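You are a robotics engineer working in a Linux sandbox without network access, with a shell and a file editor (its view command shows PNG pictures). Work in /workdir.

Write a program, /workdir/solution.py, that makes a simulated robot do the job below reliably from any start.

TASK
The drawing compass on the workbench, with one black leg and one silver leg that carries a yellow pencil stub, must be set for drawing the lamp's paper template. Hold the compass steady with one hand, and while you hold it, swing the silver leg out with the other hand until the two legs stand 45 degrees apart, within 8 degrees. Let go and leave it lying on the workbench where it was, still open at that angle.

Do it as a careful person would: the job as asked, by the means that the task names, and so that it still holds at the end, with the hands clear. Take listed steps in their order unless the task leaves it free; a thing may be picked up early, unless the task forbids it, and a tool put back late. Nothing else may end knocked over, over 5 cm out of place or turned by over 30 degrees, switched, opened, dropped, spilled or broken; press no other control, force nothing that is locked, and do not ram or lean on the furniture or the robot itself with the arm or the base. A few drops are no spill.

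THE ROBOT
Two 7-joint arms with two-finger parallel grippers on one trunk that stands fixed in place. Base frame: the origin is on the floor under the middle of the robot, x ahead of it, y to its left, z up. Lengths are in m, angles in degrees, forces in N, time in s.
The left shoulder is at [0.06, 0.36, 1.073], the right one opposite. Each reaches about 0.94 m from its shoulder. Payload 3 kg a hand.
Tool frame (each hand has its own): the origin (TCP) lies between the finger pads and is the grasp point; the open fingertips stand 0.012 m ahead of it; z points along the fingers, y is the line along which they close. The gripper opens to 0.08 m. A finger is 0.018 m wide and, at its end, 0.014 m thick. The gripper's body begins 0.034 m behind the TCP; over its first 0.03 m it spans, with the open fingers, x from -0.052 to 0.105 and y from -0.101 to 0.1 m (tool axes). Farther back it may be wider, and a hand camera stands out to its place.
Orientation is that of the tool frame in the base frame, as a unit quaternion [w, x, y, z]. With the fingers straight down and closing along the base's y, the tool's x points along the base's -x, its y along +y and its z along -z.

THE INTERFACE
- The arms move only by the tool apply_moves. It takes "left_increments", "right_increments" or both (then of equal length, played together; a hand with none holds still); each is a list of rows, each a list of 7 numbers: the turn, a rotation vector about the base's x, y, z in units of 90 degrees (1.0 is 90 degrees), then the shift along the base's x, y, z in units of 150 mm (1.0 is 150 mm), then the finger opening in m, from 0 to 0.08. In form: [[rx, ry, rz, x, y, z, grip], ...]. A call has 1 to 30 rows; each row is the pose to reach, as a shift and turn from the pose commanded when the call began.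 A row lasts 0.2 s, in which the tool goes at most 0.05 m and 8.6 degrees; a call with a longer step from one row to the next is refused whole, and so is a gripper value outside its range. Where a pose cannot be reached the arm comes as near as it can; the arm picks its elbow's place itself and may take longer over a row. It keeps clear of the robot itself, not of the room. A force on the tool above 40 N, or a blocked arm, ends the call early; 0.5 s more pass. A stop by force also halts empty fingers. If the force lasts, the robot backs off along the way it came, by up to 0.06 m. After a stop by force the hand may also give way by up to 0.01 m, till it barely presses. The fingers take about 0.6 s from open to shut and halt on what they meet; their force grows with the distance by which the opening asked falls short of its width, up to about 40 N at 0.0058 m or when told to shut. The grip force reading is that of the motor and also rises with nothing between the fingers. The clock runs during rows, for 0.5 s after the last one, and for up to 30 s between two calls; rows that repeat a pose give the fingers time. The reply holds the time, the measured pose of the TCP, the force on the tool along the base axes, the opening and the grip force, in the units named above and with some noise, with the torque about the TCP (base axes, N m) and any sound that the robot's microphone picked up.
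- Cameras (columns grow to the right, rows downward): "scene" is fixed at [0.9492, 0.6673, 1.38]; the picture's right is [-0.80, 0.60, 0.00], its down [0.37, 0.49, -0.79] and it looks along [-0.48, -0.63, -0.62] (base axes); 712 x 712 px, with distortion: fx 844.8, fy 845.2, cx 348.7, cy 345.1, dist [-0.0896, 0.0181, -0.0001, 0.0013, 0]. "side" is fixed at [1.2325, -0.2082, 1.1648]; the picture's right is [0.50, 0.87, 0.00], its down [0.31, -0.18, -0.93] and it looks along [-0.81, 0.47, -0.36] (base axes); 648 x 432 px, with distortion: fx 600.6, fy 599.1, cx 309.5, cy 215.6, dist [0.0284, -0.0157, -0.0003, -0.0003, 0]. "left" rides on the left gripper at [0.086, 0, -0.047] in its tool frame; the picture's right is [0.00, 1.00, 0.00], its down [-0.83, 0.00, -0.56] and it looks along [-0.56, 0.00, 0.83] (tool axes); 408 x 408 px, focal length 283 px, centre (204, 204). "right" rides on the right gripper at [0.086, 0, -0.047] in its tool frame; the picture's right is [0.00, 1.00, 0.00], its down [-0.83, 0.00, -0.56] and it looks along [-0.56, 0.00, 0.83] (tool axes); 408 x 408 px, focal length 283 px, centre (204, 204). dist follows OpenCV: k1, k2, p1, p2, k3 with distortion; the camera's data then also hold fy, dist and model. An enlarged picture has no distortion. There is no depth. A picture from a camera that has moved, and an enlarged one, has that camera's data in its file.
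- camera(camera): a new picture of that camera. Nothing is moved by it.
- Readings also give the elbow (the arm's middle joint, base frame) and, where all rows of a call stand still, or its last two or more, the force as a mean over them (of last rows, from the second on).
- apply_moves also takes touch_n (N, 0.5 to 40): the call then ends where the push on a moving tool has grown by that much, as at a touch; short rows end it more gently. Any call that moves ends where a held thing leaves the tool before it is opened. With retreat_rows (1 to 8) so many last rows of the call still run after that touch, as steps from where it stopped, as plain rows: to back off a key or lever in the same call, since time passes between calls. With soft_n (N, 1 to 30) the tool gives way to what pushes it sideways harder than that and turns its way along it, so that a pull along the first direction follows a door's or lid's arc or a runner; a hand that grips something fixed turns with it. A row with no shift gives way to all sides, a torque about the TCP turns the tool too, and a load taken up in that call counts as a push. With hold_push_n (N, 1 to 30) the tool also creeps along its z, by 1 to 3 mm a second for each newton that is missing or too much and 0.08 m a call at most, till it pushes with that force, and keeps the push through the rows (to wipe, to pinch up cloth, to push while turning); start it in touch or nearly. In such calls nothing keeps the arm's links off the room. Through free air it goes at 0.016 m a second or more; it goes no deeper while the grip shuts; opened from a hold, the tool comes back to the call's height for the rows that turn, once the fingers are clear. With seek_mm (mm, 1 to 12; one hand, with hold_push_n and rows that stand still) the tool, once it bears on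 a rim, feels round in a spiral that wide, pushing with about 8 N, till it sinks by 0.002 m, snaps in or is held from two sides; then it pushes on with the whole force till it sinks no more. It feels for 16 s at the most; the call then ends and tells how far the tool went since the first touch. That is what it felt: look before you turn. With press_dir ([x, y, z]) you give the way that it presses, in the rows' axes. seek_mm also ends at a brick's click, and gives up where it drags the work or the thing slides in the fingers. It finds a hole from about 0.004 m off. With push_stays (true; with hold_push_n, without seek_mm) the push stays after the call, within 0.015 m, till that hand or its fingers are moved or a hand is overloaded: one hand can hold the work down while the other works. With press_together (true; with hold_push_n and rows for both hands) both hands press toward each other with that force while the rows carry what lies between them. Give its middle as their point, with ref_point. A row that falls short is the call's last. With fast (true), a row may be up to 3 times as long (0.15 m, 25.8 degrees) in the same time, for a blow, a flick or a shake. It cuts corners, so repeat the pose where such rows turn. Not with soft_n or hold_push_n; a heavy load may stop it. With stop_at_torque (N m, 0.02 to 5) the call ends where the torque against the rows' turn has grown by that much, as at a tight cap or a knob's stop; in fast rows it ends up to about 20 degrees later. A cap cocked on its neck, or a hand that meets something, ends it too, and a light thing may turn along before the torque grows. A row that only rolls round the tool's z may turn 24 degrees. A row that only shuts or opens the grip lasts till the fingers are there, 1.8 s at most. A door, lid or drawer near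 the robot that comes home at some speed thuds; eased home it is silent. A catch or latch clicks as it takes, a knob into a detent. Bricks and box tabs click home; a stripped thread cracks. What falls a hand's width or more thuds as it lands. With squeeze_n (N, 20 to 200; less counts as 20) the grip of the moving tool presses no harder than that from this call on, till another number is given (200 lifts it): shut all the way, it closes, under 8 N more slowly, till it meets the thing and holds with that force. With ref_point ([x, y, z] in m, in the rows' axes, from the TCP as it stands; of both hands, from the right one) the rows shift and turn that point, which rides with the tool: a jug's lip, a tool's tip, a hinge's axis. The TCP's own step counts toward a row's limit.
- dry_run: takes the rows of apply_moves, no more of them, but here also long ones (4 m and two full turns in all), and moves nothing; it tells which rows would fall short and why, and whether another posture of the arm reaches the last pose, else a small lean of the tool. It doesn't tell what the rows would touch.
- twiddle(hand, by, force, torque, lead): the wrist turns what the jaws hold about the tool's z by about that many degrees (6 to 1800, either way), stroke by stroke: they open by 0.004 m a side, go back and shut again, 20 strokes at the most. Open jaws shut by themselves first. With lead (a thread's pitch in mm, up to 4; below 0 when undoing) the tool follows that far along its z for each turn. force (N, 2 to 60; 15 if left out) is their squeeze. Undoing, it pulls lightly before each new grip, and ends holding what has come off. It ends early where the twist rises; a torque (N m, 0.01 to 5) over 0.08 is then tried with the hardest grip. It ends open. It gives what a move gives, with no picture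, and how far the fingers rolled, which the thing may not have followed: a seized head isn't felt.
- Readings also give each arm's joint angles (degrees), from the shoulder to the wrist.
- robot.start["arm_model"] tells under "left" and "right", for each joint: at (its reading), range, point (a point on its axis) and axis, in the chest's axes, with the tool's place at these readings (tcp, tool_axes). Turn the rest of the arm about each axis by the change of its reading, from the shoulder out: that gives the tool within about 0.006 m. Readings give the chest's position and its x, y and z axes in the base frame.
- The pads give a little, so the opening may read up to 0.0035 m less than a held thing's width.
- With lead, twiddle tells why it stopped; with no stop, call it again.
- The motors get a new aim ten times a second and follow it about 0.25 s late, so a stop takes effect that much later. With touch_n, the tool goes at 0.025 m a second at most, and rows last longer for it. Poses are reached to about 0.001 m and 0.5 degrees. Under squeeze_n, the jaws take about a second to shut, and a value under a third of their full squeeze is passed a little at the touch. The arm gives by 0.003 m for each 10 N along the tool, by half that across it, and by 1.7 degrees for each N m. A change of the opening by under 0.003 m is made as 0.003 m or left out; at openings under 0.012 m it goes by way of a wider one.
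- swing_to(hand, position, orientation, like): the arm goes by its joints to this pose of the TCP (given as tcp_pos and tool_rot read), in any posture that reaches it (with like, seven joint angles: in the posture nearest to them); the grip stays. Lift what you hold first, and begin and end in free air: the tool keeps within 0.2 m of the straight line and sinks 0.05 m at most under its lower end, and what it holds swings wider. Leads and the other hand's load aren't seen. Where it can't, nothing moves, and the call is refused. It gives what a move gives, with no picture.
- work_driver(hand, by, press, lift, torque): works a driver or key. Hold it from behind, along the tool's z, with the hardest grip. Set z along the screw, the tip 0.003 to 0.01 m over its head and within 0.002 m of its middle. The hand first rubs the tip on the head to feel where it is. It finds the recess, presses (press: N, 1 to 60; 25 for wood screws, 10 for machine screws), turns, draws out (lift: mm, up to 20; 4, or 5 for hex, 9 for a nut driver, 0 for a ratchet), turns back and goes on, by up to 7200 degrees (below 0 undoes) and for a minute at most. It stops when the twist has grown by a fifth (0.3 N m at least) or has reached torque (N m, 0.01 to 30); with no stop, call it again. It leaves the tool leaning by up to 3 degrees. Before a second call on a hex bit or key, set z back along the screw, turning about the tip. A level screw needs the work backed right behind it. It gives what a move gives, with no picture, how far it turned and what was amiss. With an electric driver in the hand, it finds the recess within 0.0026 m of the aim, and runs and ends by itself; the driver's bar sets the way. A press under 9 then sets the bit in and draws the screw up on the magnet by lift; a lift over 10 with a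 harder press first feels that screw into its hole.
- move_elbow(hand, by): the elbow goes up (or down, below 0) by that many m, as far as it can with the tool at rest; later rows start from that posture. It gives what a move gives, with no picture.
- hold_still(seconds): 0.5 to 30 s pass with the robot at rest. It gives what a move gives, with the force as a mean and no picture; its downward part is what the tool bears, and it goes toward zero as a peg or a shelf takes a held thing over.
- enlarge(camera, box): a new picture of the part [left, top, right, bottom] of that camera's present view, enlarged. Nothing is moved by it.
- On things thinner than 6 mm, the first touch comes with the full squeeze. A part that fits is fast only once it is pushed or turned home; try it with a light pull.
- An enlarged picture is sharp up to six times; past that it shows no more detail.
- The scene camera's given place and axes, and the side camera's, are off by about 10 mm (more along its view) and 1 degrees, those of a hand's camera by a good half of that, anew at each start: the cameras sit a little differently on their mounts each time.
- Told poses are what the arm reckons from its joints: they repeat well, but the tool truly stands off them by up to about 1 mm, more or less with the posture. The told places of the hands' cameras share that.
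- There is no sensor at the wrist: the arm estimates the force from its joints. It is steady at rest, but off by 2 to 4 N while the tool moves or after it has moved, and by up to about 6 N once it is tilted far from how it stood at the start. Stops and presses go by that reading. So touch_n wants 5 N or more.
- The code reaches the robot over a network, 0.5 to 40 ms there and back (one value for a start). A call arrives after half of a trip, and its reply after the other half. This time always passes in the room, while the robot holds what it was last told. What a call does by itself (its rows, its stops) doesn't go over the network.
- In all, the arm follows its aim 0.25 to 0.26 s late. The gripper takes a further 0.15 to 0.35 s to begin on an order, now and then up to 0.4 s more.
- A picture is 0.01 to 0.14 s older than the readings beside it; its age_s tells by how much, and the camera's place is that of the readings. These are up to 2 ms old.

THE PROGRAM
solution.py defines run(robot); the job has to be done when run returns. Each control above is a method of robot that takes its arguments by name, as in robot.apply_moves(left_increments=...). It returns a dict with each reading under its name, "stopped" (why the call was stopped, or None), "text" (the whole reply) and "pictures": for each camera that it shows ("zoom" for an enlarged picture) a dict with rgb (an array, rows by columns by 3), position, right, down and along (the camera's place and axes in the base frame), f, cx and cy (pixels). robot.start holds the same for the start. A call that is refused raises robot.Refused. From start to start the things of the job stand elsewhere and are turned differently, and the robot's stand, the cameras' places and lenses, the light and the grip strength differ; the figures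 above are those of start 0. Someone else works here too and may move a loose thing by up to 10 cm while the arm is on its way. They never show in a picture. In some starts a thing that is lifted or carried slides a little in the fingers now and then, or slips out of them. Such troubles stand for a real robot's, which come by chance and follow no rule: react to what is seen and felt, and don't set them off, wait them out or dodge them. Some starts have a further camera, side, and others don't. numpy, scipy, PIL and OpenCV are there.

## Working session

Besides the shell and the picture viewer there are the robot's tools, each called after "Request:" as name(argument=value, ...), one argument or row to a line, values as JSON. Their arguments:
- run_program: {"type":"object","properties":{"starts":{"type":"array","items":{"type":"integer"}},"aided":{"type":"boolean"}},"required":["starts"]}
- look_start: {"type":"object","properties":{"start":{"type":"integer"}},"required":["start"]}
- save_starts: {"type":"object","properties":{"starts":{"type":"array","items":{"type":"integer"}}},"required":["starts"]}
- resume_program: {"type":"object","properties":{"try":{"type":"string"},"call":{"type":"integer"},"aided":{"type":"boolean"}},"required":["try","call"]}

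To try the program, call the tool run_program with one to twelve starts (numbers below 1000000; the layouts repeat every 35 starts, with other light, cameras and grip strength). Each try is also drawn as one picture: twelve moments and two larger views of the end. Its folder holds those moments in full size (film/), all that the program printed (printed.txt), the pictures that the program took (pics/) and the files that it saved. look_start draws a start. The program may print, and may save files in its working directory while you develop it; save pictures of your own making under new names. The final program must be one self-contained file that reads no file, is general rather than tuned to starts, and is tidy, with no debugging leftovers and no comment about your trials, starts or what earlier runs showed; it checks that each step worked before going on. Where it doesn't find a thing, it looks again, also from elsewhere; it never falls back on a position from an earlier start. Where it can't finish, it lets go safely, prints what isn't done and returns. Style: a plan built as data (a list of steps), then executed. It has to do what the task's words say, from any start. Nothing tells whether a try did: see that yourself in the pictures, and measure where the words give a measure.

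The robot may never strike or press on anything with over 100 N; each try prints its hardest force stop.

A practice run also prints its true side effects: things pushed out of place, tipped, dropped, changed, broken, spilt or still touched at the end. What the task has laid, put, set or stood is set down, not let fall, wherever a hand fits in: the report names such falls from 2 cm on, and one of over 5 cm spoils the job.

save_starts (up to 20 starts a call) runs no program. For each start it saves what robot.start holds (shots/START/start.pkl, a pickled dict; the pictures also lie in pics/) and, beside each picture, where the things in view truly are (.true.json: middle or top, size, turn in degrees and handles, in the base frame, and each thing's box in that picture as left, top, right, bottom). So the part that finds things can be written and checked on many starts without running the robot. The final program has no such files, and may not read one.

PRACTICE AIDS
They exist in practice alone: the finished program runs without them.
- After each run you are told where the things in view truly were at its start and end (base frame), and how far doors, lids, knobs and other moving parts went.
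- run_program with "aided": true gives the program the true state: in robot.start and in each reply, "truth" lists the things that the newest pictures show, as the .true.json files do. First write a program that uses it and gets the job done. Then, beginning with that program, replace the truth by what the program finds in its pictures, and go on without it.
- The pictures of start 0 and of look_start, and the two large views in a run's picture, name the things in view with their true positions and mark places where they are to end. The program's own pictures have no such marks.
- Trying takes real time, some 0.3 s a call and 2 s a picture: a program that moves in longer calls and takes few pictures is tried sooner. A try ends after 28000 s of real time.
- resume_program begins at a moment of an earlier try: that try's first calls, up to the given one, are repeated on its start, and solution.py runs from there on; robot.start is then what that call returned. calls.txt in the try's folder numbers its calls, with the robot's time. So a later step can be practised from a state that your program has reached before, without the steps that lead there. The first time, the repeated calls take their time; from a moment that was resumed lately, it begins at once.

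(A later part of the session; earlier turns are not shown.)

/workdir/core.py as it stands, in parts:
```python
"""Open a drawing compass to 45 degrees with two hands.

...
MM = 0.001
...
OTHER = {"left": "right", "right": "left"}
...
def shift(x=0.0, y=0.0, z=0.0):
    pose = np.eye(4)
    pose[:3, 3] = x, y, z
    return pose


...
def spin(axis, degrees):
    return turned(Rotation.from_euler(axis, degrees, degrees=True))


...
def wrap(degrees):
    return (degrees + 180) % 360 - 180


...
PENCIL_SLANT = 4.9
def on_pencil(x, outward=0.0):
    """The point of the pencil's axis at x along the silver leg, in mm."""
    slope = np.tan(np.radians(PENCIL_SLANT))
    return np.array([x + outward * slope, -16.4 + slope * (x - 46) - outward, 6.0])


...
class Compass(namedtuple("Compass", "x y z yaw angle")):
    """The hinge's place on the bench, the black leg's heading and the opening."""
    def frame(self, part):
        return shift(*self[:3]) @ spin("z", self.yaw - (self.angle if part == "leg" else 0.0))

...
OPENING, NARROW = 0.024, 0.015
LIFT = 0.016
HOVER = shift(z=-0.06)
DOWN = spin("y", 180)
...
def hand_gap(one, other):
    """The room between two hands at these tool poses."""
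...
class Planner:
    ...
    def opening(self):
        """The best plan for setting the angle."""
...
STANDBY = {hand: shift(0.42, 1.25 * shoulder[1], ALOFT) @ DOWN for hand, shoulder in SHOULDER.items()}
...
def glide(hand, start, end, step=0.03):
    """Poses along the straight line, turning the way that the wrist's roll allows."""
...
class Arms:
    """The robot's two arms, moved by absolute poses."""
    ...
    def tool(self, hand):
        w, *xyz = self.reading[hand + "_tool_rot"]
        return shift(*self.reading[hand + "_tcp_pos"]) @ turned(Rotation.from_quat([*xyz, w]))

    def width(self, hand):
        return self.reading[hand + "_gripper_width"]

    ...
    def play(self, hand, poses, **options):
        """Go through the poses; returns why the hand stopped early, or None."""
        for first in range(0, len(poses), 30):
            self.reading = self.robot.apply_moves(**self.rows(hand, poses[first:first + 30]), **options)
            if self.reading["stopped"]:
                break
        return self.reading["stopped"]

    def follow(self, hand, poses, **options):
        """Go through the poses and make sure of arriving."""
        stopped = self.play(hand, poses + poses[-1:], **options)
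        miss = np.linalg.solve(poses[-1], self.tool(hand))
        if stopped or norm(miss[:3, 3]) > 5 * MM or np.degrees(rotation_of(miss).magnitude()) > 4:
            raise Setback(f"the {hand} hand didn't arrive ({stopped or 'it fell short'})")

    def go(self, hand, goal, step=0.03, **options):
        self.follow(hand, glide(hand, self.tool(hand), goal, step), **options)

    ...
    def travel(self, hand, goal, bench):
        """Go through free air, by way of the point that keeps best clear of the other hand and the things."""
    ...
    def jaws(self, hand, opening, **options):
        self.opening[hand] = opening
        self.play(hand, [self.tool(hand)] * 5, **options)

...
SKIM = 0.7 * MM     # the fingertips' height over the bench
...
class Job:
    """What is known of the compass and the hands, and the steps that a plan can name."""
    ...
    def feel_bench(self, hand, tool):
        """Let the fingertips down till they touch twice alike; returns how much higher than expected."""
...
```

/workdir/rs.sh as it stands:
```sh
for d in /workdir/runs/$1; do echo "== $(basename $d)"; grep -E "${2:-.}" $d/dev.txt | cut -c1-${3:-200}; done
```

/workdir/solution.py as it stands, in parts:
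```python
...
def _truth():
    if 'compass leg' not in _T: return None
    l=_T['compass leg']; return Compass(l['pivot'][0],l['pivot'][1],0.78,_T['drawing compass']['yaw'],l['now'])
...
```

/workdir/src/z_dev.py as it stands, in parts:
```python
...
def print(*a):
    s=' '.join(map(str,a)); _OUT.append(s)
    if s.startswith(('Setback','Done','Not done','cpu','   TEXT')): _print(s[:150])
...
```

```bash
cd /workdir && sh rs.sh '010_start3' . 260 | head -40; sh rs.sh 010_start4 . 260; sh rs.sh '010_start[58]' 'plan|lead|feel|shut|fit'
```

```text
== 010_start3
    fit 1 score 0.86 guess [0.9, 1.7, -4.2, 0.0, 0.3] -> [3.6, -0.7, 1.4, -0.1, 0.2]
survey (0.853 -0.023 257 12) err [3.6, -0.7, 1.4, -0.1, 0.2] edge 0.831 0.0 inside 0.013 things 8397 t 32.5
plan [('take', 'r:leg:out19c5'), ('slide', 'r:leg:out19c5', '(0.853 -0.023 287 12)'), ('take', 'l:body:out19'), ('swing', 'r:leg:out19c5'), ('leave', 'left'), ('slide', 'r:leg:out19c5', '(0.877 -0.023 257 45)'), ('leave', 'right')]
    fit 1 score 0.78 guess [3.6, -0.7, 1.4, -0.1, 0.2] -> [7.9, -0.2, 1.4, -0.3, -1.0]
    feel -inf
    shut 0.006
    lead 11.0 t=59.5 w=0.08,0.006 g=0.0,23.2 Mz=-0.11,0.07 true=(0.855 -0.020 -102 12) err=[7.9, -0.3, 9.4, -1.3, -1.0]
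  take r:leg:out19c5 t=59.5 w=0.08,0.006 g=0.0,23.2 Mz=-0.11,0.07 true=(0.855 -0.020 -102 12) err=[7.9, -0.3, 9.4, -1.3, -1.0]
  slide r:leg:out19c5 (0.853 -0.023 287 12) t=62.5 w=0.08,0.006 g=0.0,22.9 Mz=-0.1,-0.03 true=(0.852 -0.015 -72 12) err=[8.3, -0.8, 9.4, -1.1, -1.0]
    fit 1 score 0.4 guess [8.0, -1.7, 9.4, -1.1, -1.0] -> [-10.0, -1.1, 9.4, 0.4, 0.5]
Setback: the compass isn't where it should be.
retreat [('leave', 'left'), ('slide', 'r:leg:out19c5', '(0.868 -0.023 272 11)'), ('leave', 'right')]
  leave left t=73.7 w=0.0237,0.006 g=0.1,22.5 Mz=-0.01,0.06 true=(0.853 -0.014 -72 12) err=[9.0, -2.1, 9.4, -1.1, -1.0]
  slide r:leg:out19c5 (0.868 -0.023 272 11) t=76.0 w=0.0237,0.006 g=0.1,23.1 Mz=0.04,-0.02 true=(0.870 -0.014 -87 12) err=[8.9, -1.4, 9.4, -1.1, -1.0]
  leave right t=87.2 w=0.0237,0.0239 g=0.2,0.1 Mz=-0.02,0.11 true=(0.870 -0.014 -87 12) err=[8.9, -1.4, 1.4, -1.1, -1.0]
    fit 1 score 0.97 guess [1.2, 0.8, -4.8, -0.1, 0.1] -> [2.7, -1.4, -0.2, -0.3, 0.2]
survey (0.868 -0.017 273 12) err [2.7, -1.4, -0.2, -0.3, 0.2] edge 0.833 0.0 inside 0.024 things 8226 t 104.0
plan [('take', 'r:leg:out19c5'), ('slide', 'r:leg:out19c5', '(0.848 0.003 283 12)'), ('take', 'l:body:out14'), ('swing', 'r:leg:out19c5'), ('leave', 'left'), ('slide', 'r:leg:out19c5', '(0.877 -0.023 257 45)'), ('leave', 'right')]
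    fit 1 score 0.94 guess [2.7, -1.4, -0.2, -0.3, 0.2] -> [2.7, -0.4, -0.2, -0.1, -0.0]
    feel -2.9
    fit 1 score 0.96 guess [2.7, -0.4, -3.1, -0.1, -0.0] -> [-2.1, 1.5, -3.1, 0.0, 0.7]
    shut 0.0062
  take r:leg:out19c5 t=130.1 w=0.0237,0.0062 g=0.1,30.6 Mz=0.01,-0.02 true=(0.864 -0.009 -88 12) err=[3.1, 6.2, -3.1, 1.0, 0.7]
Setback: the right hand didn't arrive (it fell short).
retreat [('slide', 'r:leg:out19c5', '(0.866 0.001 251 13)'), ('leave', 'right')]
  slide r:leg:out19c5 (0.866 0.001 251 13) t=136.1 w=0.0237,0.0062 g=0.2,29.8 Mz=-0.04,-0.03 true=(0.863 0.006 -108 12) err=[4.0, 4.8, -3.1, -0.5, 0.7]
  leave right t=145.4 w=0.0237,0.0152 g=0.1,0.0 Mz=-0.02,0.13 true=(0.862 0.005 -108 12) err=[2.7, 5.5, -3.1, -0.5, 0.7]
    fit 1 score 0.94 guess [0.3, 1.6, -6.0, -0.4, -0.2] -> [0.4, -1.0, -0.7, -0.6, 0.1]
survey (0.860 0.005 251 12) err [0.4, -1.0, -0.7, -0.6, 0.1] edge 0.818 0.0 inside 0.034 things 8219 t 161.5
plan [('take', 'r:leg:out19'), ('slide', 'r:leg:out19', '(0.820 0.025 271 12)'), ('take', 'l:body:out14'), ('swing', 'r:leg:out19'), ('leave', 'left'), ('slide', 'r:leg:out19', '(0.869 -0.023 257 45)'), ('leave', 'right')]
    fit 1 score 0.83 guess [0.4, -1.0, -0.7, -0.6, 0.1] -> [2.0, 1.1, -0.7, -0.4, -0.2]
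    feel 1.1
    fit 1 score 0.79 guess [2.0, 1.1, 0.3, -0.4, -0.2] -> [4.7, 0.4, 0.3, -0.5, -0.6]
    shut 0.006
    lead 11.4 t=194.7 w=0.0798,0.006 g=0.1,24.4 Mz=-0.01,-0.05 true=(0.863 0.006 -108 12) err=[6.0, -0.2, 8.3, -0.5, -0.6]
  take r:leg:out19 t=194.7 w=0.0798,0.006 g=0.1,24.4 Mz=-0.01,-0.05 true=(0.863 0.006 -108 12) err=[6.0, -0.2, 8.3, -0.5, -0.6]
  slide r:leg:out19 (0.820 0.025 271 12) t=198.5 w=0.0798,0.006 g=0.0,24.2 Mz=-0.02,0.09 true=(0.821 0.031 -88 12) err=[5.4, 0.0, 8.3, -0.6, -0.6]
    fit 1 score 0.52 guess [5.4, 0.0, 8.3, -0.6, -0.6] -> [-4.7, -0.9, 8.3, -0.2, -1.1]
    feel -inf
== 010_start4
    fit 1 score 0.96 guess [1.6, 4.0, -2.8, 0.2, -0.0] -> [1.7, 3.1, -1.2, 0.1, 0.2]
survey (0.862 0.049 276 12) err [1.7, 3.1, -1.2, 0.1, 0.2] edge 0.688 0.0 inside 0.163 things 10169 t 32.8
plan [('take', 'r:leg:in36c5'), ('slide', 'r:leg:in36c5', '(0.762 0.029 306 12)'), ('take', 'l:body:out19'), ('swing', 'r:leg:in36c5'), ('leave', 'right'), ('slide', 'l:body:out19', '(0.862 0.049 284 45)'), ('leave', 'left')]
    fit 1 score 0.96 guess [1.7, 3.1, -1.2, 0.1, 0.2] -> [3.3, 0.2, -1.2, -0.3, -0.2]
    feel 0.4
    fit 1 score 0.97 guess [3.3, 0.2, -0.8, -0.3, -0.2] -> [3.3, 0.1, -0.8, -0.3, -0.2]
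    shut 0.006
  take r:leg:in36c5 t=54.0 w=0.08,0.006 g=0.1,22.0 Mz=0.13,0.12 true=(0.859 0.051 -83 12) err=[3.3, 0.1, -0.8, -1.3, -0.2]
  slide r:leg:in36c5 (0.762 0.029 306 12) t=60.1 w=0.08,0.006 g=0.1,21.3 Mz=0.09,0.37 true=(0.761 0.032 -53 12) err=[2.4, -0.0, -0.8, -0.9, -0.2]
    fit 1 score 0.58 guess [2.4, -0.0, -0.8, -0.9, -0.2] -> [-0.4, 0.2, -0.9, 0.0, -0.5]
    feel 0.6
    shut 0.0053
  take l:body:out19 t=75.5 w=0.0053,0.006 g=35.1,21.6 Mz=0.04,0.31 true=(0.761 0.033 -53 12) err=[0.4, -0.4, -0.9, 0.0, -0.5]
   stopped: stopped in row 16 (left hand): the force on the tool passed its limit at 41 N (the readings are from after the stop); the commanded pose is now the measured one
Setback: the right hand didn't arrive (stopped in row 16 (left hand): the force on the tool passed its limit at 41 N (the readings are from after the stop); the commanded pose is now the measured one).
retreat [('leave', 'left'), ('leave', 'right')]
  leave left t=87.8 w=0.0239,0.006 g=0.0,21.6 Mz=0.06,0.03 true=(0.744 0.023 -73 12) err=[-1.1, 1.3, -0.9, 20.0, 19.8]
  leave right t=97.8 w=0.0239,0.0239 g=0.0,0.0 Mz=0.01,-0.09 true=(0.744 0.023 -73 12) err=[-1.1, 1.3, -0.9, 20.0, 19.8]
    fit 1 score 0.97 guess [1.0, 2.7, -1.8, 0.2, -0.1] -> [0.2, 1.5, 0.9, 0.3, 0.2]
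survey (0.746 0.023 287 12) err [0.2, 1.5, 0.9, 0.3, 0.2] edge 0.685 0.0 inside 0.049 things 9344 t 113.4
plan [('take', 'l:body:out14'), ('take', 'r:leg:out19'), ('swing', 'r:leg:out19'), ('leave', 'left'), ('slide', 'r:leg:out19', '(0.862 0.049 276 45)'), ('leave', 'right')]
    fit 1 score 0.52 guess [0.2, 1.5, 0.9, 0.3, 0.2] -> [-1.5, -0.2, 0.9, 1.2, 0.7]
    feel -1.1
    fit 1 score 0.43 guess [-1.5, -0.2, -0.2, 1.2, 0.7] -> [-0.4, -0.2, -0.2, 1.2, 1.4]
    shut 0.0053
  take l:body:out14 t=130.4 w=0.0053,0.0239 g=34.9,0.1 Mz=-0.03,-0.1 true=(0.745 0.023 -72 12) err=[-0.4, -0.2, -0.2, 0.2, 1.4]
    fit 1 score 0.94 guess [-0.4, -0.2, -0.2, 0.2, 1.4] -> [1.2, -0.1, -0.2, -0.3, -0.2]
    feel -0.3
    shut 0.0062
  take r:leg:out19 t=148.0 w=0.0053,0.0062 g=34.9,21.9 Mz=0.03,0.02 true=(0.745 0.023 -72 12) err=[1.2, -0.1, -0.2, -0.3, -0.6]
    lead 48.0 t=154.4 w=0.0069,0.0062 g=35.8,22.4 Mz=-0.53,0.43 true=(0.735 0.022 -80 38) err=[2.7, 2.9, -0.2, 7.7, 9.8]
    lead 54.9 t=156.7 w=0.0069,0.0062 g=35.1,22.2 Mz=-0.44,0.46 true=(0.735 0.022 -80 45) err=[2.7, 2.9, -0.2, 7.7, 10.0]
    lead 45.0 t=158.8 w=0.0053,0.006 g=35.1,21.8 Mz=0.1,0.16 true=(0.744 0.023 -72 45) err=[1.5, 0.9, -0.2, -0.3, 0.0]
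  leave left t=167.6 w=0.0244,0.006 g=0.1,21.7 Mz=0.12,0.04 true=(0.744 0.024 -72 45) err=[2.4, 0.5, -0.2, -0.3, 0.0]
  slide r:leg:out19 (0.862 0.049 276 45) t=173.2 w=0.0244,0.006 g=0.0,21.7 Mz=0.11,0.06 true=(0.860 0.052 -84 45) err=[2.5, 1.0, -0.2, 0.1, 0.0]
  leave right t=182.6 w=0.0244,0.0239 g=0.0,0.1 Mz=0.22,-0.05 true=(0.861 0.052 -84 45) err=[2.3, 0.0, -0.2, 0.1, 0.0]
    fit 1 score 0.98 guess [-0.3, 2.0, -1.3, 0.5, -0.0] -> [-0.1, 0.9, 0.5, 0.4, 0.1]
survey (0.863 0.052 276 45) err [-0.1, 0.9, 0.5, 0.4, 0.1] edge 0.676 -0.03 inside 0.159 things 10113 t 198.8
plan []
Done: the compass lies in its place, open at 45 degrees.
cpu 39
== 010_start5
    fit 1 score 0.76 guess [4.4, 3.6, -4.8, 0.2, 0.2] -> [2.0, 1.5, -0.2, 2.1, 2.0]
plan [('take', 'l:body:out14'), ('take', 'r:leg:out19'), ('swing', 'r:leg:out19'), ('leave', 'right'), ('slide', 'l:body:out14', '(0.690 0.148 310 45)'), ('leave', 'left')]
    fit 1 score 0.42 guess [2.0, 1.5, -0.2, 2.1, 2.0] -> [0.7, 0.2, -0.2, 1.2, 0.8]
    feel 0.6
    fit 1 score 0.42 guess [0.7, 0.2, 0.4, 1.2, 0.8] -> [0.1, 0.3, 0.4, 1.2, 0.6]
    shut 0.0054
    fit 1 score 0.85 guess [0.1, 0.3, 0.4, 0.2, 0.6] -> [0.6, -2.2, 0.4, 1.3, -0.4]
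    feel -0.3
    shut 0.0061
    lead 48.0 t=71.6 w=0.0083,0.0061 g=31.2,28.7 Mz=-0.59,0.37 true=(0.665 0.141 -63 33) err=[2.0, 2.0, 0.4, 13.3, 15.0]
    lead 60.0 t=74.8 w=0.0086,0.0061 g=31.4,28.2 Mz=-0.62,0.36 true=(0.666 0.141 -63 45) err=[1.5, 1.1, 0.4, 13.3, 14.6]
    lead 45.0 t=77.8 w=0.0054,0.0061 g=31.0,28.2 Mz=0.03,-0.13 true=(0.679 0.149 -50 46) err=[0.6, -2.2, 0.4, 0.3, -0.5]
    fit 1 score 0.84 guess [3.4, 3.0, -4.2, 0.2, 0.6] -> [1.5, 0.7, 1.1, -0.1, -0.1]
plan []
== 010_start8
    fit 1 score 0.98 guess [1.4, -0.7, -7.9, 0.9, 1.2] -> [0.5, 2.5, -2.2, 0.7, -0.0]
plan [('take', 'l:leg:in36c-5'), ('slide', 'l:leg:in36c-5', '(0.697 0.023 110 12)'), ('take', 'r:body:out19'), ('swing', 'l:leg:in36c-5'), ('leave', 'left'), ('slide', 'r:body:out19', '(0.817 -0.017 9
    fit 1 score 0.84 guess [0.5, 2.5, -2.2, 0.7, -0.0] -> [0.2, 0.3, -2.2, 0.1, 0.5]
    feel 2.1
    fit 1 score 0.87 guess [0.2, 0.3, -0.1, 0.1, 0.5] -> [0.4, 0.1, -0.1, 0.1, 0.1]
    shut 0.006
    fit 1 score 0.42 guess [0.3, -0.2, -0.1, -0.3, 0.1] -> [0.1, 0.0, -0.1, 0.3, -0.3]
    feel 0.2
    shut 0.0054
    lead 48.0 t=82.4 w=0.006,0.0061 g=24.1,39.1 Mz=0.18,-0.48 true=(0.707 0.023 104 40) err=[2.3, 4.6, -0.1, 6.3, 8.5]
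    lead 51.0 t=84.4 w=0.006,0.0061 g=24.7,39.3 Mz=-0.03,-0.43 true=(0.707 0.023 104 42) err=[2.3, 4.6, -0.1, 6.3, 8.5]
    lead 45.0 t=86.2 w=0.006,0.0054 g=24.0,39.2 Mz=-0.07,-0.28 true=(0.700 0.023 108 43) err=[0.8, 1.9, -0.1, 2.3, 2.4]
    fit 1 score 0.98 guess [0.8, 0.6, -5.9, 1.1, 1.0] -> [0.1, 2.0, -2.4, 1.0, 0.0]
plan []
```

View /workdir/runs/010_start4/film.png

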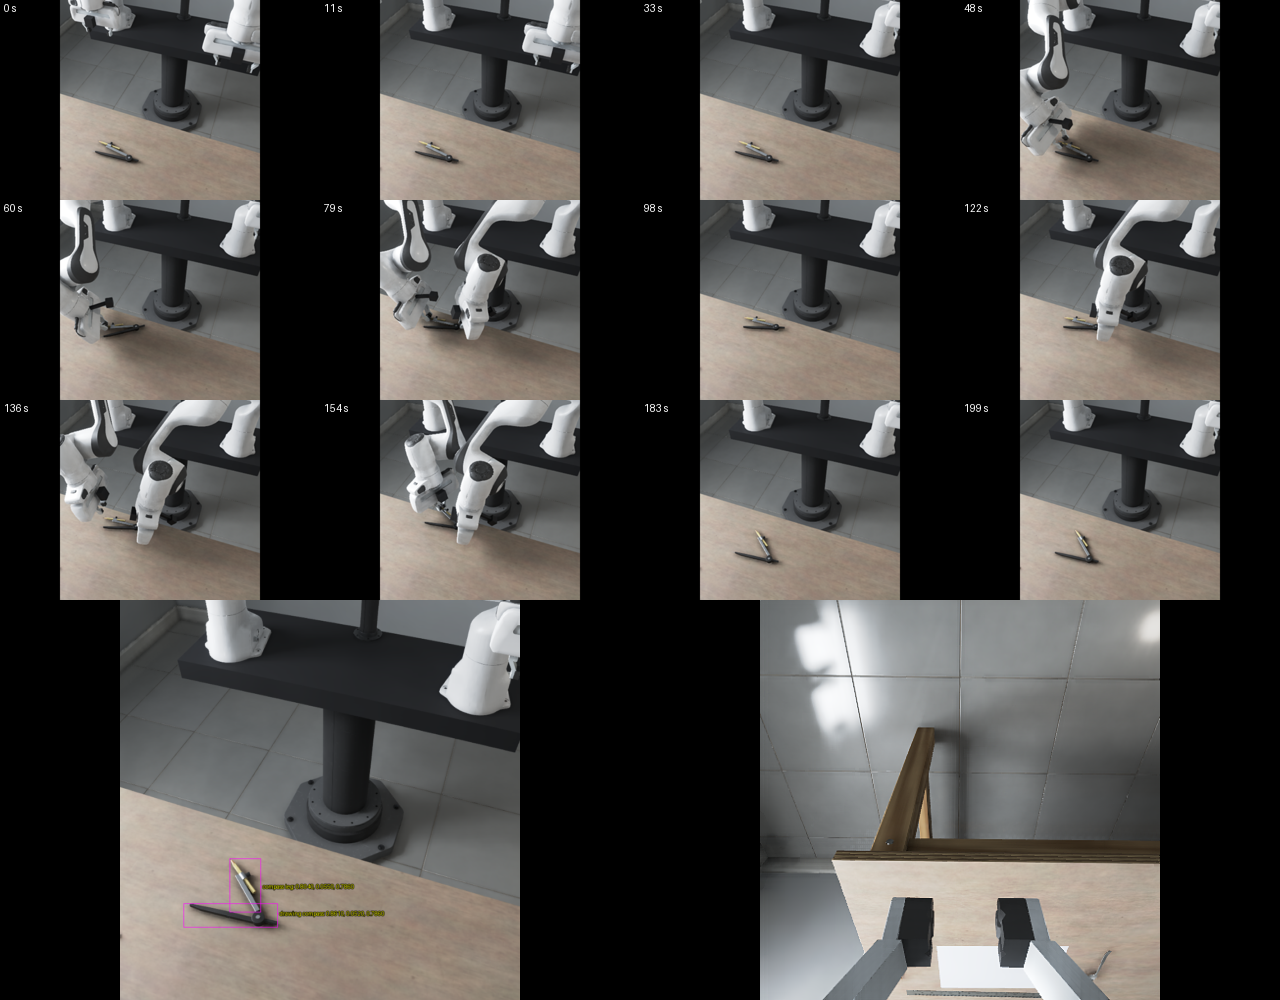

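```bash
cd /workdir && cat > x_hold.py <<'E'

def pin(part,lean,root,out=True,yaw=0,h=0.0):
    if part=='body': r=spin('z',180+yaw)@shift(x=root*MM)
    else: r=shift(*on_pencil(root)[:2]*MM)@spin('z',PENCIL_SLANT)
    tip=shift(9*MM*np.cos(np.radians(lean)),0,np.sin(np.radians(lean))*9*MM+h*MM)
    return r@tip@spin('y',lean)@spin('z',180*out)@DOWN@shift(z=-12*MM)
E
cat > /tmp/g.py <<'E'
import sys; sys.path.insert(0,'/workdir')
from core import *
exec(open('/workdir/x_hold.py').read())
for a in [(8,12,True),(14,12,True),(19,12,True),(14,-4,True),(19,-4,True),(19,-4,True,-15),(31,-4,False),(36,-4,False),(36,-6,False,-15)]:
    print(a,[[round(1e3*hand_gap(pin('body',*a),spin('z',-ang)@pin('leg',l,99))) for ang in (12,51)] for l in (14,19)])
E
python /tmp/g.py
```

```text
(8, 12, True) [[39, 17], [45, 24]]
(14, 12, True) [[44, 23], [49, 30]]
(19, 12, True) [[49, 28], [54, 33]]
(14, -4, True) [[28, 11], [34, 16]]
(19, -4, True) [[34, 15], [38, 20]]
(19, -4, True, -15) [[35, 30], [40, 35]]
(31, -4, False) [[9, 25], [16, 29]]
(36, -4, False) [[19, 28], [27, 32]]
(36, -6, False, -15) [[18, 27], [26, 33]]
```

```bash
cd /workdir && cat >> x_hold.py <<'E'

_T={}
def T(arms):
    for t in arms.reading.get('truth',[]) or []: _T[t['name']]=t
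    l=_T['compass leg']; return Compass(l['pivot'][0],l['pivot'][1],0.7803,_T['drawing compass']['yaw'],l['now'])
class NB:
    def crowding(s,P): return np.zeros(P.shape[:-2])
def grab(arms,hand,tool,sq):
    arms.opening[hand]=0.03 if sq==201 else OPENING
    if arms.tool(hand)[2,3]>0.95: arms.travel(hand,tool@HOVER,NB())
    else: arms.go(hand,tool@HOVER)
    arms.go(hand,shift(z=LIFT)@tool); arms.go(hand,shift(z=SKIM)@tool,0.005); arms.jaws(hand,0.0,squeeze_n=min(sq,200))
def drop(arms,hand):
    arms.jaws(hand,0.03 if arms.width(hand)>0.015 else OPENING); t=arms.tool(hand); arms.follow(hand,glide(hand,t,shift(z=LIFT)@t,0.01)+glide(hand,shift(z=LIFT)@t,t@HOVER,0.02))
def trial(arms,H,name,hold,move,sq=25,push=0,lead=0,top=34,ang=None):
    M=OTHER[H]; c=T(arms); print('==',name,hold,move,sq,push,lead,'start',round(c.yaw),c.angle)
    grab(arms,H,c.frame('body')@pin('body',*hold),201 if hold[1]<5 else 200); c=T(arms)
    grab(arms,M,c.frame('leg')@pin('leg',*move),sq); c=T(arms)
    held=np.linalg.solve(c.frame('leg'),arms.tool(M)); r0=arms.reading
    P=lambda a,k=1: c._replace(angle=a).frame('leg')@shift(-push*MM*k)@shift(*held[:3,3])@spin('z',-lead*k)@shift(*-held[:3,3])@held
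    def show(a):
        r=arms.reading; t=T(arms); d=lambda n:np.subtract(r[n],r0[n])
        print('  cmd %4.1f ang %4.1f flex %3d wH %.1f wM %.1f  FH %s MzH %.2f FM %s MzM %.2f %s'%(a,t.angle,wrap(c.yaw-t.yaw),arms.width(H)*1e3,arms.width(M)*1e3,np.round(d(H+'_force')@c.frame('body')[:3,:3]),d(H+'_moment')[2],np.round(d(M+'_force')@t.frame('leg')[:3,:3]),d(M+'_moment')[2],(r['stopped'] or '')[:80]))
        return t
    a=c.angle; show(a)
    for b in (ang or np.arange(c.angle+5,top+1,5)):
        arms.play(M,[P(x) for x in np.linspace(a,b,int(abs(b-a)/1.3)+2)[1:]]+[P(b)]*2); a=b; t=show(a)
        if arms.reading['stopped'] or b-t.angle>15: break
    for _ in range(3):
        t=T(arms)
        if t.angle<13.5: break
        b=a-(t.angle-12)-(2*(a-t.angle) if _==0 else 0)
        arms.play(M,[P(x,0) for x in np.linspace(a,b,min(28,int(abs(b-a)/1.5)+2))[1:]]+[P(b,0)]*2); a=b
    t=show(a); arms.play(M,[P(x,0) for x in np.linspace(a,t.angle,8)[1:]]+[P(t.angle,0)]*2)
    drop(arms,M); drop(arms,H)
def run(robot):
    arms=Arms(robot); T(arms)
    arms.go('right',STANDBY['right'])
    for name,*a in EXPERIMENTS:
        try: trial(arms,'left',name,*a[:-1],**a[-1])
        except Exception as e:
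            print('EXC',repr(e)[:200])
            for h in ('right','left'):
                if arms.opening[h]==0: drop(arms,h)
E
cat core.py x_hold.py > solution.py; cat >> solution.py <<'E'
EXPERIMENTS=[('base',(14,12),(19,99),{}),
 ('full',(14,12),(19,99),dict(sq=200,lead=3)),
 ('lean8',(8,12),(19,99),{}),
 ('lean19',(19,12),(14,99),{}),
 ('snug',(14,10.3),(19,99),{}),
 ('push',(14,12),(19,99),dict(push=5)),
 ('hub',(14,-4,True,-12),(19,99),dict(ang=[17,22,30,40,48])),
 ('hub2',(19,-6,True,-10),(19,99),dict(ang=[17,22,30,40,48])),
]
E
```

```text
(no output)
```

Request:
run_program(
  starts=[5],
  aided=true,
)

```text
start 5: the program ran to its end; ended at 278 s after 154 calls; force stops 0; side effects: none; picture: runs/011_start5/film.png
truly, at the start (base frame, m): drawing compass middle [0.678, 0.147, 0.786], turned -52.0 degrees; compass leg middle [0.668, 0.121, 0.786], turned to 12.0 degrees (shut 0.0, open 75.0)
truly, at the end (base frame, m): drawing compass middle [0.685, 0.169, 0.786], turned -23.0 degrees; compass leg middle [0.675, 0.129, 0.786], turned to 27.4 degrees (shut 0.0, open 75.0); small powder cup middle [1.023, 0.228, 0.796], turned -90.0 degrees; pipe lamp body middle [1.008, 0.36, 0.836], turned -114.0 degrees
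truly, parts that move: compass leg turns from 0 (shut) to 75 (open) degrees: 12 at the start, 11.2 to 28.5 on the way, 27.4 at the end
9, 99) 25 0 0 start -44 14.9
  cmd 14.9 ang 14.9 flex   0 wH 5.4 wM 6.1  FH [0. 0. 0.] MzH 0.00 FM [0. 0. 0.] MzM 0.00 
  cmd 19.9 ang 15.0 flex   3 wH 5.8 wM 6.1  FH [-2. -1.  0.] MzH -0.63 FM [ 2.  2. -1.] MzM 0.13 
  cmd 24.9 ang 18.7 flex   5 wH 6.1 wM 6.1  FH [-3. -2.  0.] MzH -0.73 FM [ 2.  3. -2.] MzM 0.33 
  cmd 29.9 ang 23.7 flex   5 wH 6.1 wM 6.1  FH [-3.  1.  1.] MzH -0.69 FM [ 3.  2. -1.] MzM 0.29 
  cmd 34.9 ang 28.5 flex   5 wH 6.1 wM 6.1  FH [-4.  1. -0.] MzH -0.68 FM [ 3.  1. -1.] MzM 0.37 
EXC Refused('row 1 steps farther than a row can; nothing moved')
== push (14, 12) (19, 99) 25 5 0 start -37 19.4
  cmd 19.0 ang 19.0 flex   0 wH 5.4 wM 5.8  FH [0. 0. 0.] MzH 0.00 FM [0. 0. 0.] MzM 0.00 
  cmd 24.0 ang 19.1 flex   4 wH 5.8 wM 6.1  FH [-7.  3.  2.] MzH -0.65 FM [ 7.  2. -0.] MzM 0.31 
  cmd 29.0 ang 23.0 flex   5 wH 6.1 wM 6.1  FH [-9.  5.  4.] MzH -0.62 FM [10.  2. -0.] MzM 0.32 
  cmd 34.0 ang 27.8 flex   5 wH 6.1 wM 5.8  FH [-12.   7.   4.] MzH -0.55 FM [12.  3. -1.] MzM 0.28 
EXC Refused('row 1 steps farther than a row can; nothing moved')
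== hub (14, -4, True, -12) (19, 99) 25 0 0 start -32 27.2
  cmd 27.5 ang 27.5 flex   0 wH 20.5 wM 5.8  FH [0. 0. 0.] MzH 0.00 FM [0. 0. 0.] MzM 0.00 
  cmd 17.0 ang 27.4 flex -10 wH 20.8 wM 5.8  FH [-4. -1. -1.] MzH 0.22 FM [ 2. -3.  0.] MzM -0.22 
  cmd 22.0 ang 27.4 flex  -7 wH 20.5 wM 5.8  FH [-5.  1.  2.] MzH -0.21 FM [5. 1. 1.] MzM 0.10 
  cmd 30.0 ang 27.5 flex   2 wH 20.5 wM 5.8  FH [-5. -1.  1.] MzH -0.37 FM [ 4.  0. -1.] MzM -0.04 
  cmd 40.0 ang 27.5 flex  12 wH 20.5 wM 5.8  FH [-4. -0. -0.] MzH -0.45 FM [ 2.  1. -0.] MzM -0.09 
  cmd 48.0 ang 27.5 flex  20 wH 20.5 wM 5.8  FH [-3. -2.  1.] MzH -0.43 FM [ 2.  2. -0.] MzM -0.02 
EXC Refused('row 1 steps farther than a row can; nothing moved')
== hub2 (19, -6, True, -10) (19, 99) 25 0 0 start -24 27.5
  cmd 27.4 ang 27.4 flex   0 wH 20.5 wM 6.1  FH [0. 0. 0.] MzH 0.00 FM [0. 0. 0.] MzM 0.00 
  cmd 17.0 ang 27.4 flex  -2 wH 20.5 wM 5.8  FH [ 1.  0. -0.] MzH 0.30 FM [-0. -1.  1.] MzM -0.13 
  cmd 22.0 ang 27.4 flex  -2 wH 20.5 wM 5.8  FH [ 1. -1. -0.] MzH 0.37 FM [ 0. -1. -0.] MzM -0.16 
  cmd 30.0 ang 27.4 flex  -2 wH 20.5 wM 6.1  FH [ 1. -2.  1.] MzH 0.25 FM [-0.  0. -0.] MzM -0.13 
  cmd 40.0 ang 27.4 flex  12 wH 20.5 wM 5.8  FH [-4. -5. -1.] MzH -0.16 FM [ 1.  2. -2.] MzM -0.06 
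  cmd 48.0 ang 27.5 flex  21 wH 20.5 wM 5.8  FH [-4. -3.  2.] MzH -0.27 FM [ 2.  4. -1.] MzM 0.00 
EXC Refused('row 1 steps farther than a row can; nothing moved')
```

```bash
cd /workdir && cut -c1-150 runs/011_start5/printed.txt | head -45; ls runs | tail -3
```

```text
== base (14, 12) (19, 99) 25 0 0 start -52 12.0
  cmd 11.6 ang 11.6 flex   0 wH 5.4 wM 6.1  FH [0. 0. 0.] MzH 0.00 FM [0. 0. 0.] MzM 0.00 
  cmd 16.6 ang 11.6 flex   4 wH 5.8 wM 6.1  FH [-1. -1. -0.] MzH -0.46 FM [ 1.  2. -1.] MzM 0.22 
  cmd 21.6 ang 12.2 flex   8 wH 7.0 wM 6.1  FH [-3.  1. -1.] MzH -0.55 FM [ 4.  2. -0.] MzM 0.21 
  cmd 26.6 ang 16.6 flex   9 wH 7.4 wM 6.1  FH [-2.  2.  1.] MzH -0.66 FM [ 4.  2. -0.] MzM 0.42 
  cmd 31.6 ang 21.1 flex   9 wH 7.4 wM 6.1  FH [-2.  2.  1.] MzH -0.45 FM [ 5.  1. -0.] MzM 0.35 
  cmd -6.8 ang 14.0 flex -13 wH 8.6 wM 6.1  FH [1. 1. 1.] MzH 0.63 FM [-0. -3. -0.] MzM -0.50 
== full (14, 12) (19, 99) 200 0 3 start -58 13.6
  cmd 13.8 ang 13.8 flex   0 wH 5.4 wM 6.1  FH [0. 0. 0.] MzH 0.00 FM [0. 0. 0.] MzM 0.00 
  cmd 18.8 ang 14.0 flex   4 wH 5.8 wM 6.7  FH [-2. -2. -1.] MzH -0.70 FM [ 2.  1. -0.] MzM 0.75 
  cmd 23.8 ang 18.7 flex   4 wH 6.1 wM 6.7  FH [-3. -2. -0.] MzH -0.66 FM [ 3.  0. -1.] MzM 0.72 
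  cmd 28.8 ang 22.8 flex   5 wH 6.4 wM 7.0  FH [-0.  0. -1.] MzH -0.73 FM [ 3. -0. -2.] MzM 0.66 
  cmd 33.8 ang 27.6 flex   5 wH 6.4 wM 7.0  FH [-3.  0. -1.] MzH -0.75 FM [ 5.  1. -1.] MzM 0.67 
  cmd -3.9 ang 11.3 flex -13 wH 8.6 wM 6.1  FH [ 2.  0. -1.] MzH 0.53 FM [-3. -2. -1.] MzM -0.49 
== lean8 (8, 12) (19, 99) 25 0 0 start -58 11.2
  cmd 11.2 ang 11.2 flex   0 wH 5.4 wM 5.8  FH [0. 0. 0.] MzH 0.00 FM [0. 0. 0.] MzM 0.00 
  cmd 16.2 ang 11.3 flex   3 wH 5.8 wM 6.1  FH [-4. -1.  0.] MzH -0.50 FM [ 2.  3. -1.] MzM 0.14 
  cmd 21.2 ang 11.8 flex   8 wH 7.0 wM 6.1  FH [-4. -1.  1.] MzH -0.52 FM [ 2.  2. -2.] MzM 0.22 
  cmd 26.2 ang 15.8 flex   8 wH 7.0 wM 6.1  FH [-6. -1. -1.] MzH -0.47 FM [ 4.  1. -2.] MzM 0.29 
  cmd 31.2 ang 20.2 flex   9 wH 7.4 wM 6.1  FH [-3.  0. -1.] MzH -0.66 FM [ 3.  1. -1.] MzM 0.32 
  cmd -4.4 ang 11.6 flex -14 wH 9.0 wM 6.1  FH [-0.  1. -3.] MzH 0.69 FM [-2. -3. -1.] MzM -0.60 
== lean19 (19, 12) (14, 99) 25 0 0 start -58 11.6
  cmd 11.6 ang 11.6 flex   0 wH 5.4 wM 5.8  FH [0. 0. 0.] MzH 0.00 FM [0. 0. 0.] MzM 0.00 
  cmd 16.6 ang 11.6 flex   4 wH 5.8 wM 6.1  FH [-1.  0.  2.] MzH -0.59 FM [ 2.  3. -0.] MzM 0.10 
  cmd 21.6 ang 11.7 flex   8 wH 6.7 wM 6.1  FH [-3.  2.  2.] MzH -0.66 FM [3. 2. 0.] MzM 0.43 
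  cmd 26.6 ang 12.5 flex  13 wH 7.7 wM 6.1  FH [-5.  3.  3.] MzH -0.74 FM [ 3.  1. -0.] MzM 0.26 
  cmd 31.6 ang 14.9 flex  15 wH 6.4 wM 6.1  FH [-5.  3.  9.] MzH -0.49 FM [ 5. -0.  0.] MzM 0.35 
  cmd -10.5 ang 14.9 flex -24 wH 0.0 wM 5.8  FH [-1.  0.  3.] MzH -0.14 FM [-1.  1. -1.] MzM -0.18 
== snug (14, 10.3) (19, 99) 25 0 0 start -44 14.9
  cmd 14.9 ang 14.9 flex   0 wH 5.4 wM 6.1  FH [0. 0. 0.] MzH 0.00 FM [0. 0. 0.] MzM 0.00 
  cmd 19.9 ang 15.0 flex   3 wH 5.8 wM 6.1  FH [-2. -1.  0.] MzH -0.63 FM [ 2.  2. -1.] MzM 0.13 
  cmd 24.9 ang 18.7 flex   5 wH 6.1 wM 6.1  FH [-3. -2.  0.] MzH -0.73 FM [ 2.  3. -2.] MzM 0.33 
  cmd 29.9 ang 23.7 flex   5 wH 6.1 wM 6.1  FH [-3.  1.  1.] MzH -0.69 FM [ 3.  2. -1.] MzM 0.29 
  cmd 34.9 ang 28.5 flex   5 wH 6.1 wM 6.1  FH [-4.  1. -0.] MzH -0.68 FM [ 3.  1. -1.] MzM 0.37 
EXC Refused('row 1 steps farther than a row can; nothing moved')
== push (14, 12) (19, 99) 25 5 0 start -37 19.4
  cmd 19.0 ang 19.0 flex   0 wH 5.4 wM 5.8  FH [0. 0. 0.] MzH 0.00 FM [0. 0. 0.] MzM 0.00 
  cmd 24.0 ang 19.1 flex   4 wH 5.8 wM 6.1  FH [-7.  3.  2.] MzH -0.65 FM [ 7.  2. -0.] MzM 0.31 
  cmd 29.0 ang 23.0 flex   5 wH 6.1 wM 6.1  FH [-9.  5.  4.] MzH -0.62 FM [10.  2. -0.] MzM 0.32 
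  cmd 34.0 ang 27.8 flex   5 wH 6.1 wM 5.8  FH [-12.   7.   4.] MzH -0.55 FM [12.  3. -1.] MzM 0.28 
EXC Refused('row 1 steps farther than a row can; nothing moved')
== hub (14, -4, True, -12) (19, 99) 25 0 0 start -32 27.2
  cmd 27.5 ang 27.5 flex   0 wH 20.5 wM 5.8  FH [0. 0. 0.] MzH 0.00 FM [0. 0. 0.] MzM 0.00 
  cmd 17.0 ang 27.4 flex -10 wH 20.8 wM 5.8  FH [-4. -1. -1.] MzH 0.22 FM [ 2. -3.  0.] MzM -0.22 
  cmd 22.0 ang 27.4 flex  -7 wH 20.5 wM 5.8  FH [-5.  1.  2.] MzH -0.21 FM [5. 1. 1.] MzM 0.10 
010_start5
010_start8
011_start5
```

```bash
cd /workdir && python - <<'E'
s=open('x_hold.py').read()
a=s.index('def grab'); 
s=s[:a]+'''def grab(arms,hand,tool,sq):
    arms.opening[hand]=OPENING
    if arms.tool(hand)[2,3]>0.95: arms.travel(hand,tool@HOVER,NB())
    else: arms.go(hand,tool@HOVER)
    arms.go(hand,shift(z=LIFT)@tool)
    j=Job.__new__(Job); j.arms=arms; h=j.feel_bench(hand,tool)
    arms.go(hand,shift(z=SKIM+h)@tool,0.005); arms.jaws(hand,0.0,squeeze_n=sq)
def drop(arms,hand):
    arms.jaws(hand,OPENING); t=arms.tool(hand); arms.follow(hand,glide(hand,t,shift(z=LIFT)@t,0.01)+glide(hand,shift(z=LIFT)@t,t@HOVER,0.02))
def trial(arms,H,name,hold,move,hq=200,push=0,lead=0):
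    M=OTHER[H]; c=T(arms); print('==',name,hold,move,hq,push,lead,'start',round(c.yaw),c.angle)
    grab(arms,H,c.frame('body')@pin('body',*hold),hq); c=T(arms)
    grab(arms,M,c.frame('leg')@pin('leg',*move),200); c=T(arms)
    held=np.linalg.solve(c.frame('leg'),arms.tool(M)); r0=arms.reading
    P=lambda a,k: c._replace(angle=a).frame('leg')@shift(-push*MM*k)@shift(*held[:3,3])@spin('z',-lead*k)@shift(*-held[:3,3])@held
    def show(a):
        r=arms.reading; t=T(arms); d=lambda n:np.subtract(r[n],r0[n])
        print('  cmd %4.1f ang %4.1f flex %3d wH %.1f wM %.1f g %.0f FH %s MzH %.2f MzM %.2f %s'%(a,t.angle,wrap(c.yaw-t.yaw),arms.width(H)*1e3,arms.width(M)*1e3,r[H+'_grasp_force'],np.round(d(H+'_force')@c.frame('body')[:3,:3]),d(H+'_moment')[2],d(M+'_moment')[2],(r['stopped'] or '')[:60]))
        return t
    def to(a,b,k0,k1):
        n=int(abs(b-a)/1.3)+4
        return arms.play(M,[P(x,k) for x,k in zip(np.linspace(a,b,n),np.r_[np.linspace(k0,k1,4),[k1]*(n-4)])][1:]+[P(b,k1)]*2)
    a=c.angle; show(a); k=0
    for b in c.angle+np.array([8,12,16]):
        to(a,b,k,1); k=1; a=b; t=show(a)
        if arms.reading['stopped'] or b-t.angle>14 or t.angle>c.angle+4: break
    if not arms.reading['stopped']:
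        to(a,t.angle,1,0); a=t.angle
        arms.jaws(H,0.0,squeeze_n=200); push=0; lead=4
        if t.angle>14:
            to(a,6,0,-1); show(6); to(6,12,-1,0)
    drop(arms,M); drop(arms,H)
'''+s[s.index('def run(robot)'):]
open('x_hold.py','w').write(s)
E
cat core.py x_hold.py > solution.py; cat >> solution.py <<'E'
EXPERIMENTS=[('all',(14,9.5),(19,99),dict(push=3,lead=4)),
 ('all26',(14,9.5),(19,99),dict(push=3,lead=4,hq=26)),
 ('all22',(14,9.5),(19,99),dict(push=3,lead=4,hq=22)),
 ('l8_22',(8,9.5),(19,99),dict(push=3,lead=4,hq=22)),
 ('more22',(14,9.5),(19,99),dict(push=8,lead=7,hq=22)),
 ('loose26',(14,12),(19,99),dict(push=3,lead=4,hq=26)),
 ('nopush22',(14,9.5),(19,99),dict(push=0,lead=4,hq=22)),
 ('l19',(19,9.5),(14,99),dict(push=3,lead=4,hq=26)),
]
E
```

```text
(no output)
```

Request:
run_program(
  starts=[5],
  aided=true,
)

```text
start 5: the program ran to its end; ended at 355 s after 193 calls; force stops 0; side effects: none; picture: runs/012_start5/film.png
truly, at the start (base frame, m): drawing compass middle [0.678, 0.147, 0.786], turned -52.0 degrees; compass leg middle [0.668, 0.121, 0.786], turned to 12.0 degrees (shut 0.0, open 75.0)
truly, at the end (base frame, m): drawing compass middle [0.682, 0.139, 0.786], turned -49.0 degrees; compass leg middle [0.669, 0.11, 0.786], turned to 15.6 degrees (shut 0.0, open 75.0); small powder cup middle [1.023, 0.228, 0.796], turned -90.0 degrees; pipe lamp body middle [1.008, 0.36, 0.836], turned -114.0 degrees
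truly, parts that move: compass leg turns from 0 (shut) to 75 (open) degrees: 12 at the start, 11.5 to 24.2 on the way, 15.6 at the end
0.57 
== all22 (14, 9.5) (19, 99) 22 3 4 start -51 12.3
  cmd 12.4 ang 12.4 flex   0 wH 5.8 wM 5.8 g 19 FH [0. 0. 0.] MzH 0.00 MzM 0.00 
  cmd 20.4 ang 12.5 flex   7 wH 7.0 wM 6.4 g 21 FH [-5.  1. -1.] MzH -0.38 MzM 0.45 
  cmd 24.4 ang 12.6 flex  10 wH 8.3 wM 6.7 g 19 FH [-6.  2.  0.] MzH -0.48 MzM 0.47 
  cmd 28.4 ang 12.9 flex  13 wH 9.3 wM 7.0 g 20 FH [-10.   5.   1.] MzH -0.44 MzM 0.43 
== l8_22 (8, 9.5) (19, 99) 22 3 4 start -51 13.0
  cmd 12.9 ang 12.9 flex   0 wH 5.8 wM 6.1 g 19 FH [0. 0. 0.] MzH 0.00 MzM 0.00 
  cmd 20.9 ang 12.9 flex   7 wH 7.0 wM 6.7 g 20 FH [-3.  3. -2.] MzH -0.22 MzM 0.78 
  cmd 24.9 ang 13.1 flex  11 wH 8.3 wM 7.4 g 20 FH [-4.  4. -1.] MzH -0.30 MzM 0.62 
  cmd 28.9 ang 13.2 flex  13 wH 9.0 wM 7.7 g 20 FH [-5.  5. -2.] MzH -0.33 MzM 0.67 
== more22 (14, 9.5) (19, 99) 22 8 7 start -50 13.3
  cmd 13.2 ang 13.2 flex   0 wH 5.8 wM 5.8 g 19 FH [0. 0. 0.] MzH 0.00 MzM 0.00 
  cmd 21.2 ang 13.4 flex   7 wH 7.0 wM 7.7 g 21 FH [-7.  6.  2.] MzH -0.41 MzM 0.67 
  cmd 25.2 ang 13.5 flex  10 wH 8.3 wM 8.0 g 19 FH [-11.  10.  -1.] MzH -0.37 MzM 0.81 
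  cmd 29.2 ang 15.8 flex  12 wH 8.6 wM 8.0 g 21 FH [-13.  10.   1.] MzH -0.34 MzM 0.68 
  cmd  6.0 ang 11.6 flex  -4 wH 5.8 wM 6.4 g 31 FH [-2.  4.  0.] MzH 0.72 MzM -0.51 
== loose26 (14, 12) (19, 99) 26 3 4 start -50 11.5
  cmd 11.8 ang 11.8 flex   0 wH 5.4 wM 5.8 g 30 FH [0. 0. 0.] MzH 0.00 MzM 0.00 
  cmd 19.8 ang 13.6 flex   4 wH 6.1 wM 6.7 g 31 FH [-3.  2.  1.] MzH -0.62 MzM 0.56 
  cmd 23.8 ang 17.9 flex   5 wH 6.1 wM 7.0 g 31 FH [-6.  3.  1.] MzH -0.68 MzM 0.50 
  cmd  6.0 ang 15.8 flex  -8 wH 7.0 wM 6.7 g 31 FH [-0.  1.  0.] MzH 0.84 MzM -0.66 
== nopush22 (14, 9.5) (19, 99) 22 0 4 start -50 15.7
  cmd 15.7 ang 15.7 flex   0 wH 5.8 wM 5.8 g 19 FH [0. 0. 0.] MzH 0.00 MzM 0.00 
  cmd 23.7 ang 15.8 flex   7 wH 7.4 wM 7.0 g 21 FH [-0.  4. -0.] MzH -0.47 MzM 0.67 
  cmd 27.7 ang 15.9 flex  10 wH 8.3 wM 7.4 g 19 FH [-1.  2.  1.] MzH -0.48 MzM 0.66 
  cmd 31.7 ang 16.0 flex  14 wH 9.3 wM 7.7 g 20 FH [-3.  2.  0.] MzH -0.57 MzM 0.66 
  cmd  6.0 ang 12.1 flex  -5 wH 6.1 wM 6.4 g 31 FH [1. 0. 0.] MzH 0.55 MzM -0.65 
== l19 (19, 9.5) (14, 99) 26 3 4 start -50 12.0
  cmd 12.2 ang 12.2 flex   0 wH 5.4 wM 5.8 g 31 FH [0. 0. 0.] MzH 0.00 MzM 0.00 
  cmd 20.2 ang 15.5 flex   4 wH 5.8 wM 6.7 g 31 FH [-2.  0.  0.] MzH -0.57 MzM 0.57 
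  cmd 24.2 ang 20.1 flex   4 wH 5.8 wM 7.0 g 31 FH [-5.  3. -0.] MzH -0.47 MzM 0.66 
  cmd  6.0 ang 15.7 flex  -8 wH 7.0 wM 7.0 g 30 FH [-4.  0. -1.] MzH 0.52 MzM -0.69
```

```bash
cd /workdir && cut -c1-150 runs/012_start5/printed.txt | head -24
```

```text
== all (14, 9.5) (19, 99) 200 3 4 start -52 12.0
  cmd 12.0 ang 12.0 flex   0 wH 5.4 wM 6.1 g 31 FH [0. 0. 0.] MzH 0.00 MzM 0.00 
  cmd 20.0 ang 14.9 flex   4 wH 5.8 wM 6.7 g 31 FH [-4.  1. -0.] MzH -0.48 MzM 0.58 
  cmd 24.0 ang 19.0 flex   4 wH 5.8 wM 7.0 g 31 FH [-7.  3. -0.] MzH -0.38 MzM 0.67 
  cmd  6.0 ang 15.9 flex  -8 wH 7.0 wM 6.7 g 31 FH [-3.  2. -1.] MzH 0.62 MzM -0.59 
== all26 (14, 9.5) (19, 99) 26 3 4 start -52 15.7
  cmd 15.8 ang 15.8 flex   0 wH 5.4 wM 6.1 g 30 FH [0. 0. 0.] MzH 0.00 MzM 0.00 
  cmd 23.8 ang 19.4 flex   4 wH 5.8 wM 6.7 g 31 FH [-4.  1. -1.] MzH -0.39 MzM 0.70 
  cmd 27.8 ang 24.1 flex   4 wH 5.8 wM 7.0 g 31 FH [-5.  4.  1.] MzH -0.42 MzM 0.78 
  cmd  6.0 ang 12.4 flex  -5 wH 6.1 wM 6.7 g 31 FH [-3. -1.  2.] MzH 0.72 MzM -0.57 
== all22 (14, 9.5) (19, 99) 22 3 4 start -51 12.3
  cmd 12.4 ang 12.4 flex   0 wH 5.8 wM 5.8 g 19 FH [0. 0. 0.] MzH 0.00 MzM 0.00 
  cmd 20.4 ang 12.5 flex   7 wH 7.0 wM 6.4 g 21 FH [-5.  1. -1.] MzH -0.38 MzM 0.45 
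  cmd 24.4 ang 12.6 flex  10 wH 8.3 wM 6.7 g 19 FH [-6.  2.  0.] MzH -0.48 MzM 0.47 
  cmd 28.4 ang 12.9 flex  13 wH 9.3 wM 7.0 g 20 FH [-10.   5.   1.] MzH -0.44 MzM 0.43 
== l8_22 (8, 9.5) (19, 99) 22 3 4 start -51 13.0
  cmd 12.9 ang 12.9 flex   0 wH 5.8 wM 6.1 g 19 FH [0. 0. 0.] MzH 0.00 MzM 0.00 
  cmd 20.9 ang 12.9 flex   7 wH 7.0 wM 6.7 g 20 FH [-3.  3. -2.] MzH -0.22 MzM 0.78 
  cmd 24.9 ang 13.1 flex  11 wH 8.3 wM 7.4 g 20 FH [-4.  4. -1.] MzH -0.30 MzM 0.62 
  cmd 28.9 ang 13.2 flex  13 wH 9.0 wM 7.7 g 20 FH [-5.  5. -2.] MzH -0.33 MzM 0.67 
== more22 (14, 9.5) (19, 99) 22 8 7 start -50 13.3
  cmd 13.2 ang 13.2 flex   0 wH 5.8 wM 5.8 g 19 FH [0. 0. 0.] MzH 0.00 MzM 0.00 
  cmd 21.2 ang 13.4 flex   7 wH 7.0 wM 7.7 g 21 FH [-7.  6.  2.] MzH -0.41 MzM 0.67 
  cmd 25.2 ang 13.5 flex  10 wH 8.3 wM 8.0 g 19 FH [-11.  10.  -1.] MzH -0.37 MzM 0.81 
```

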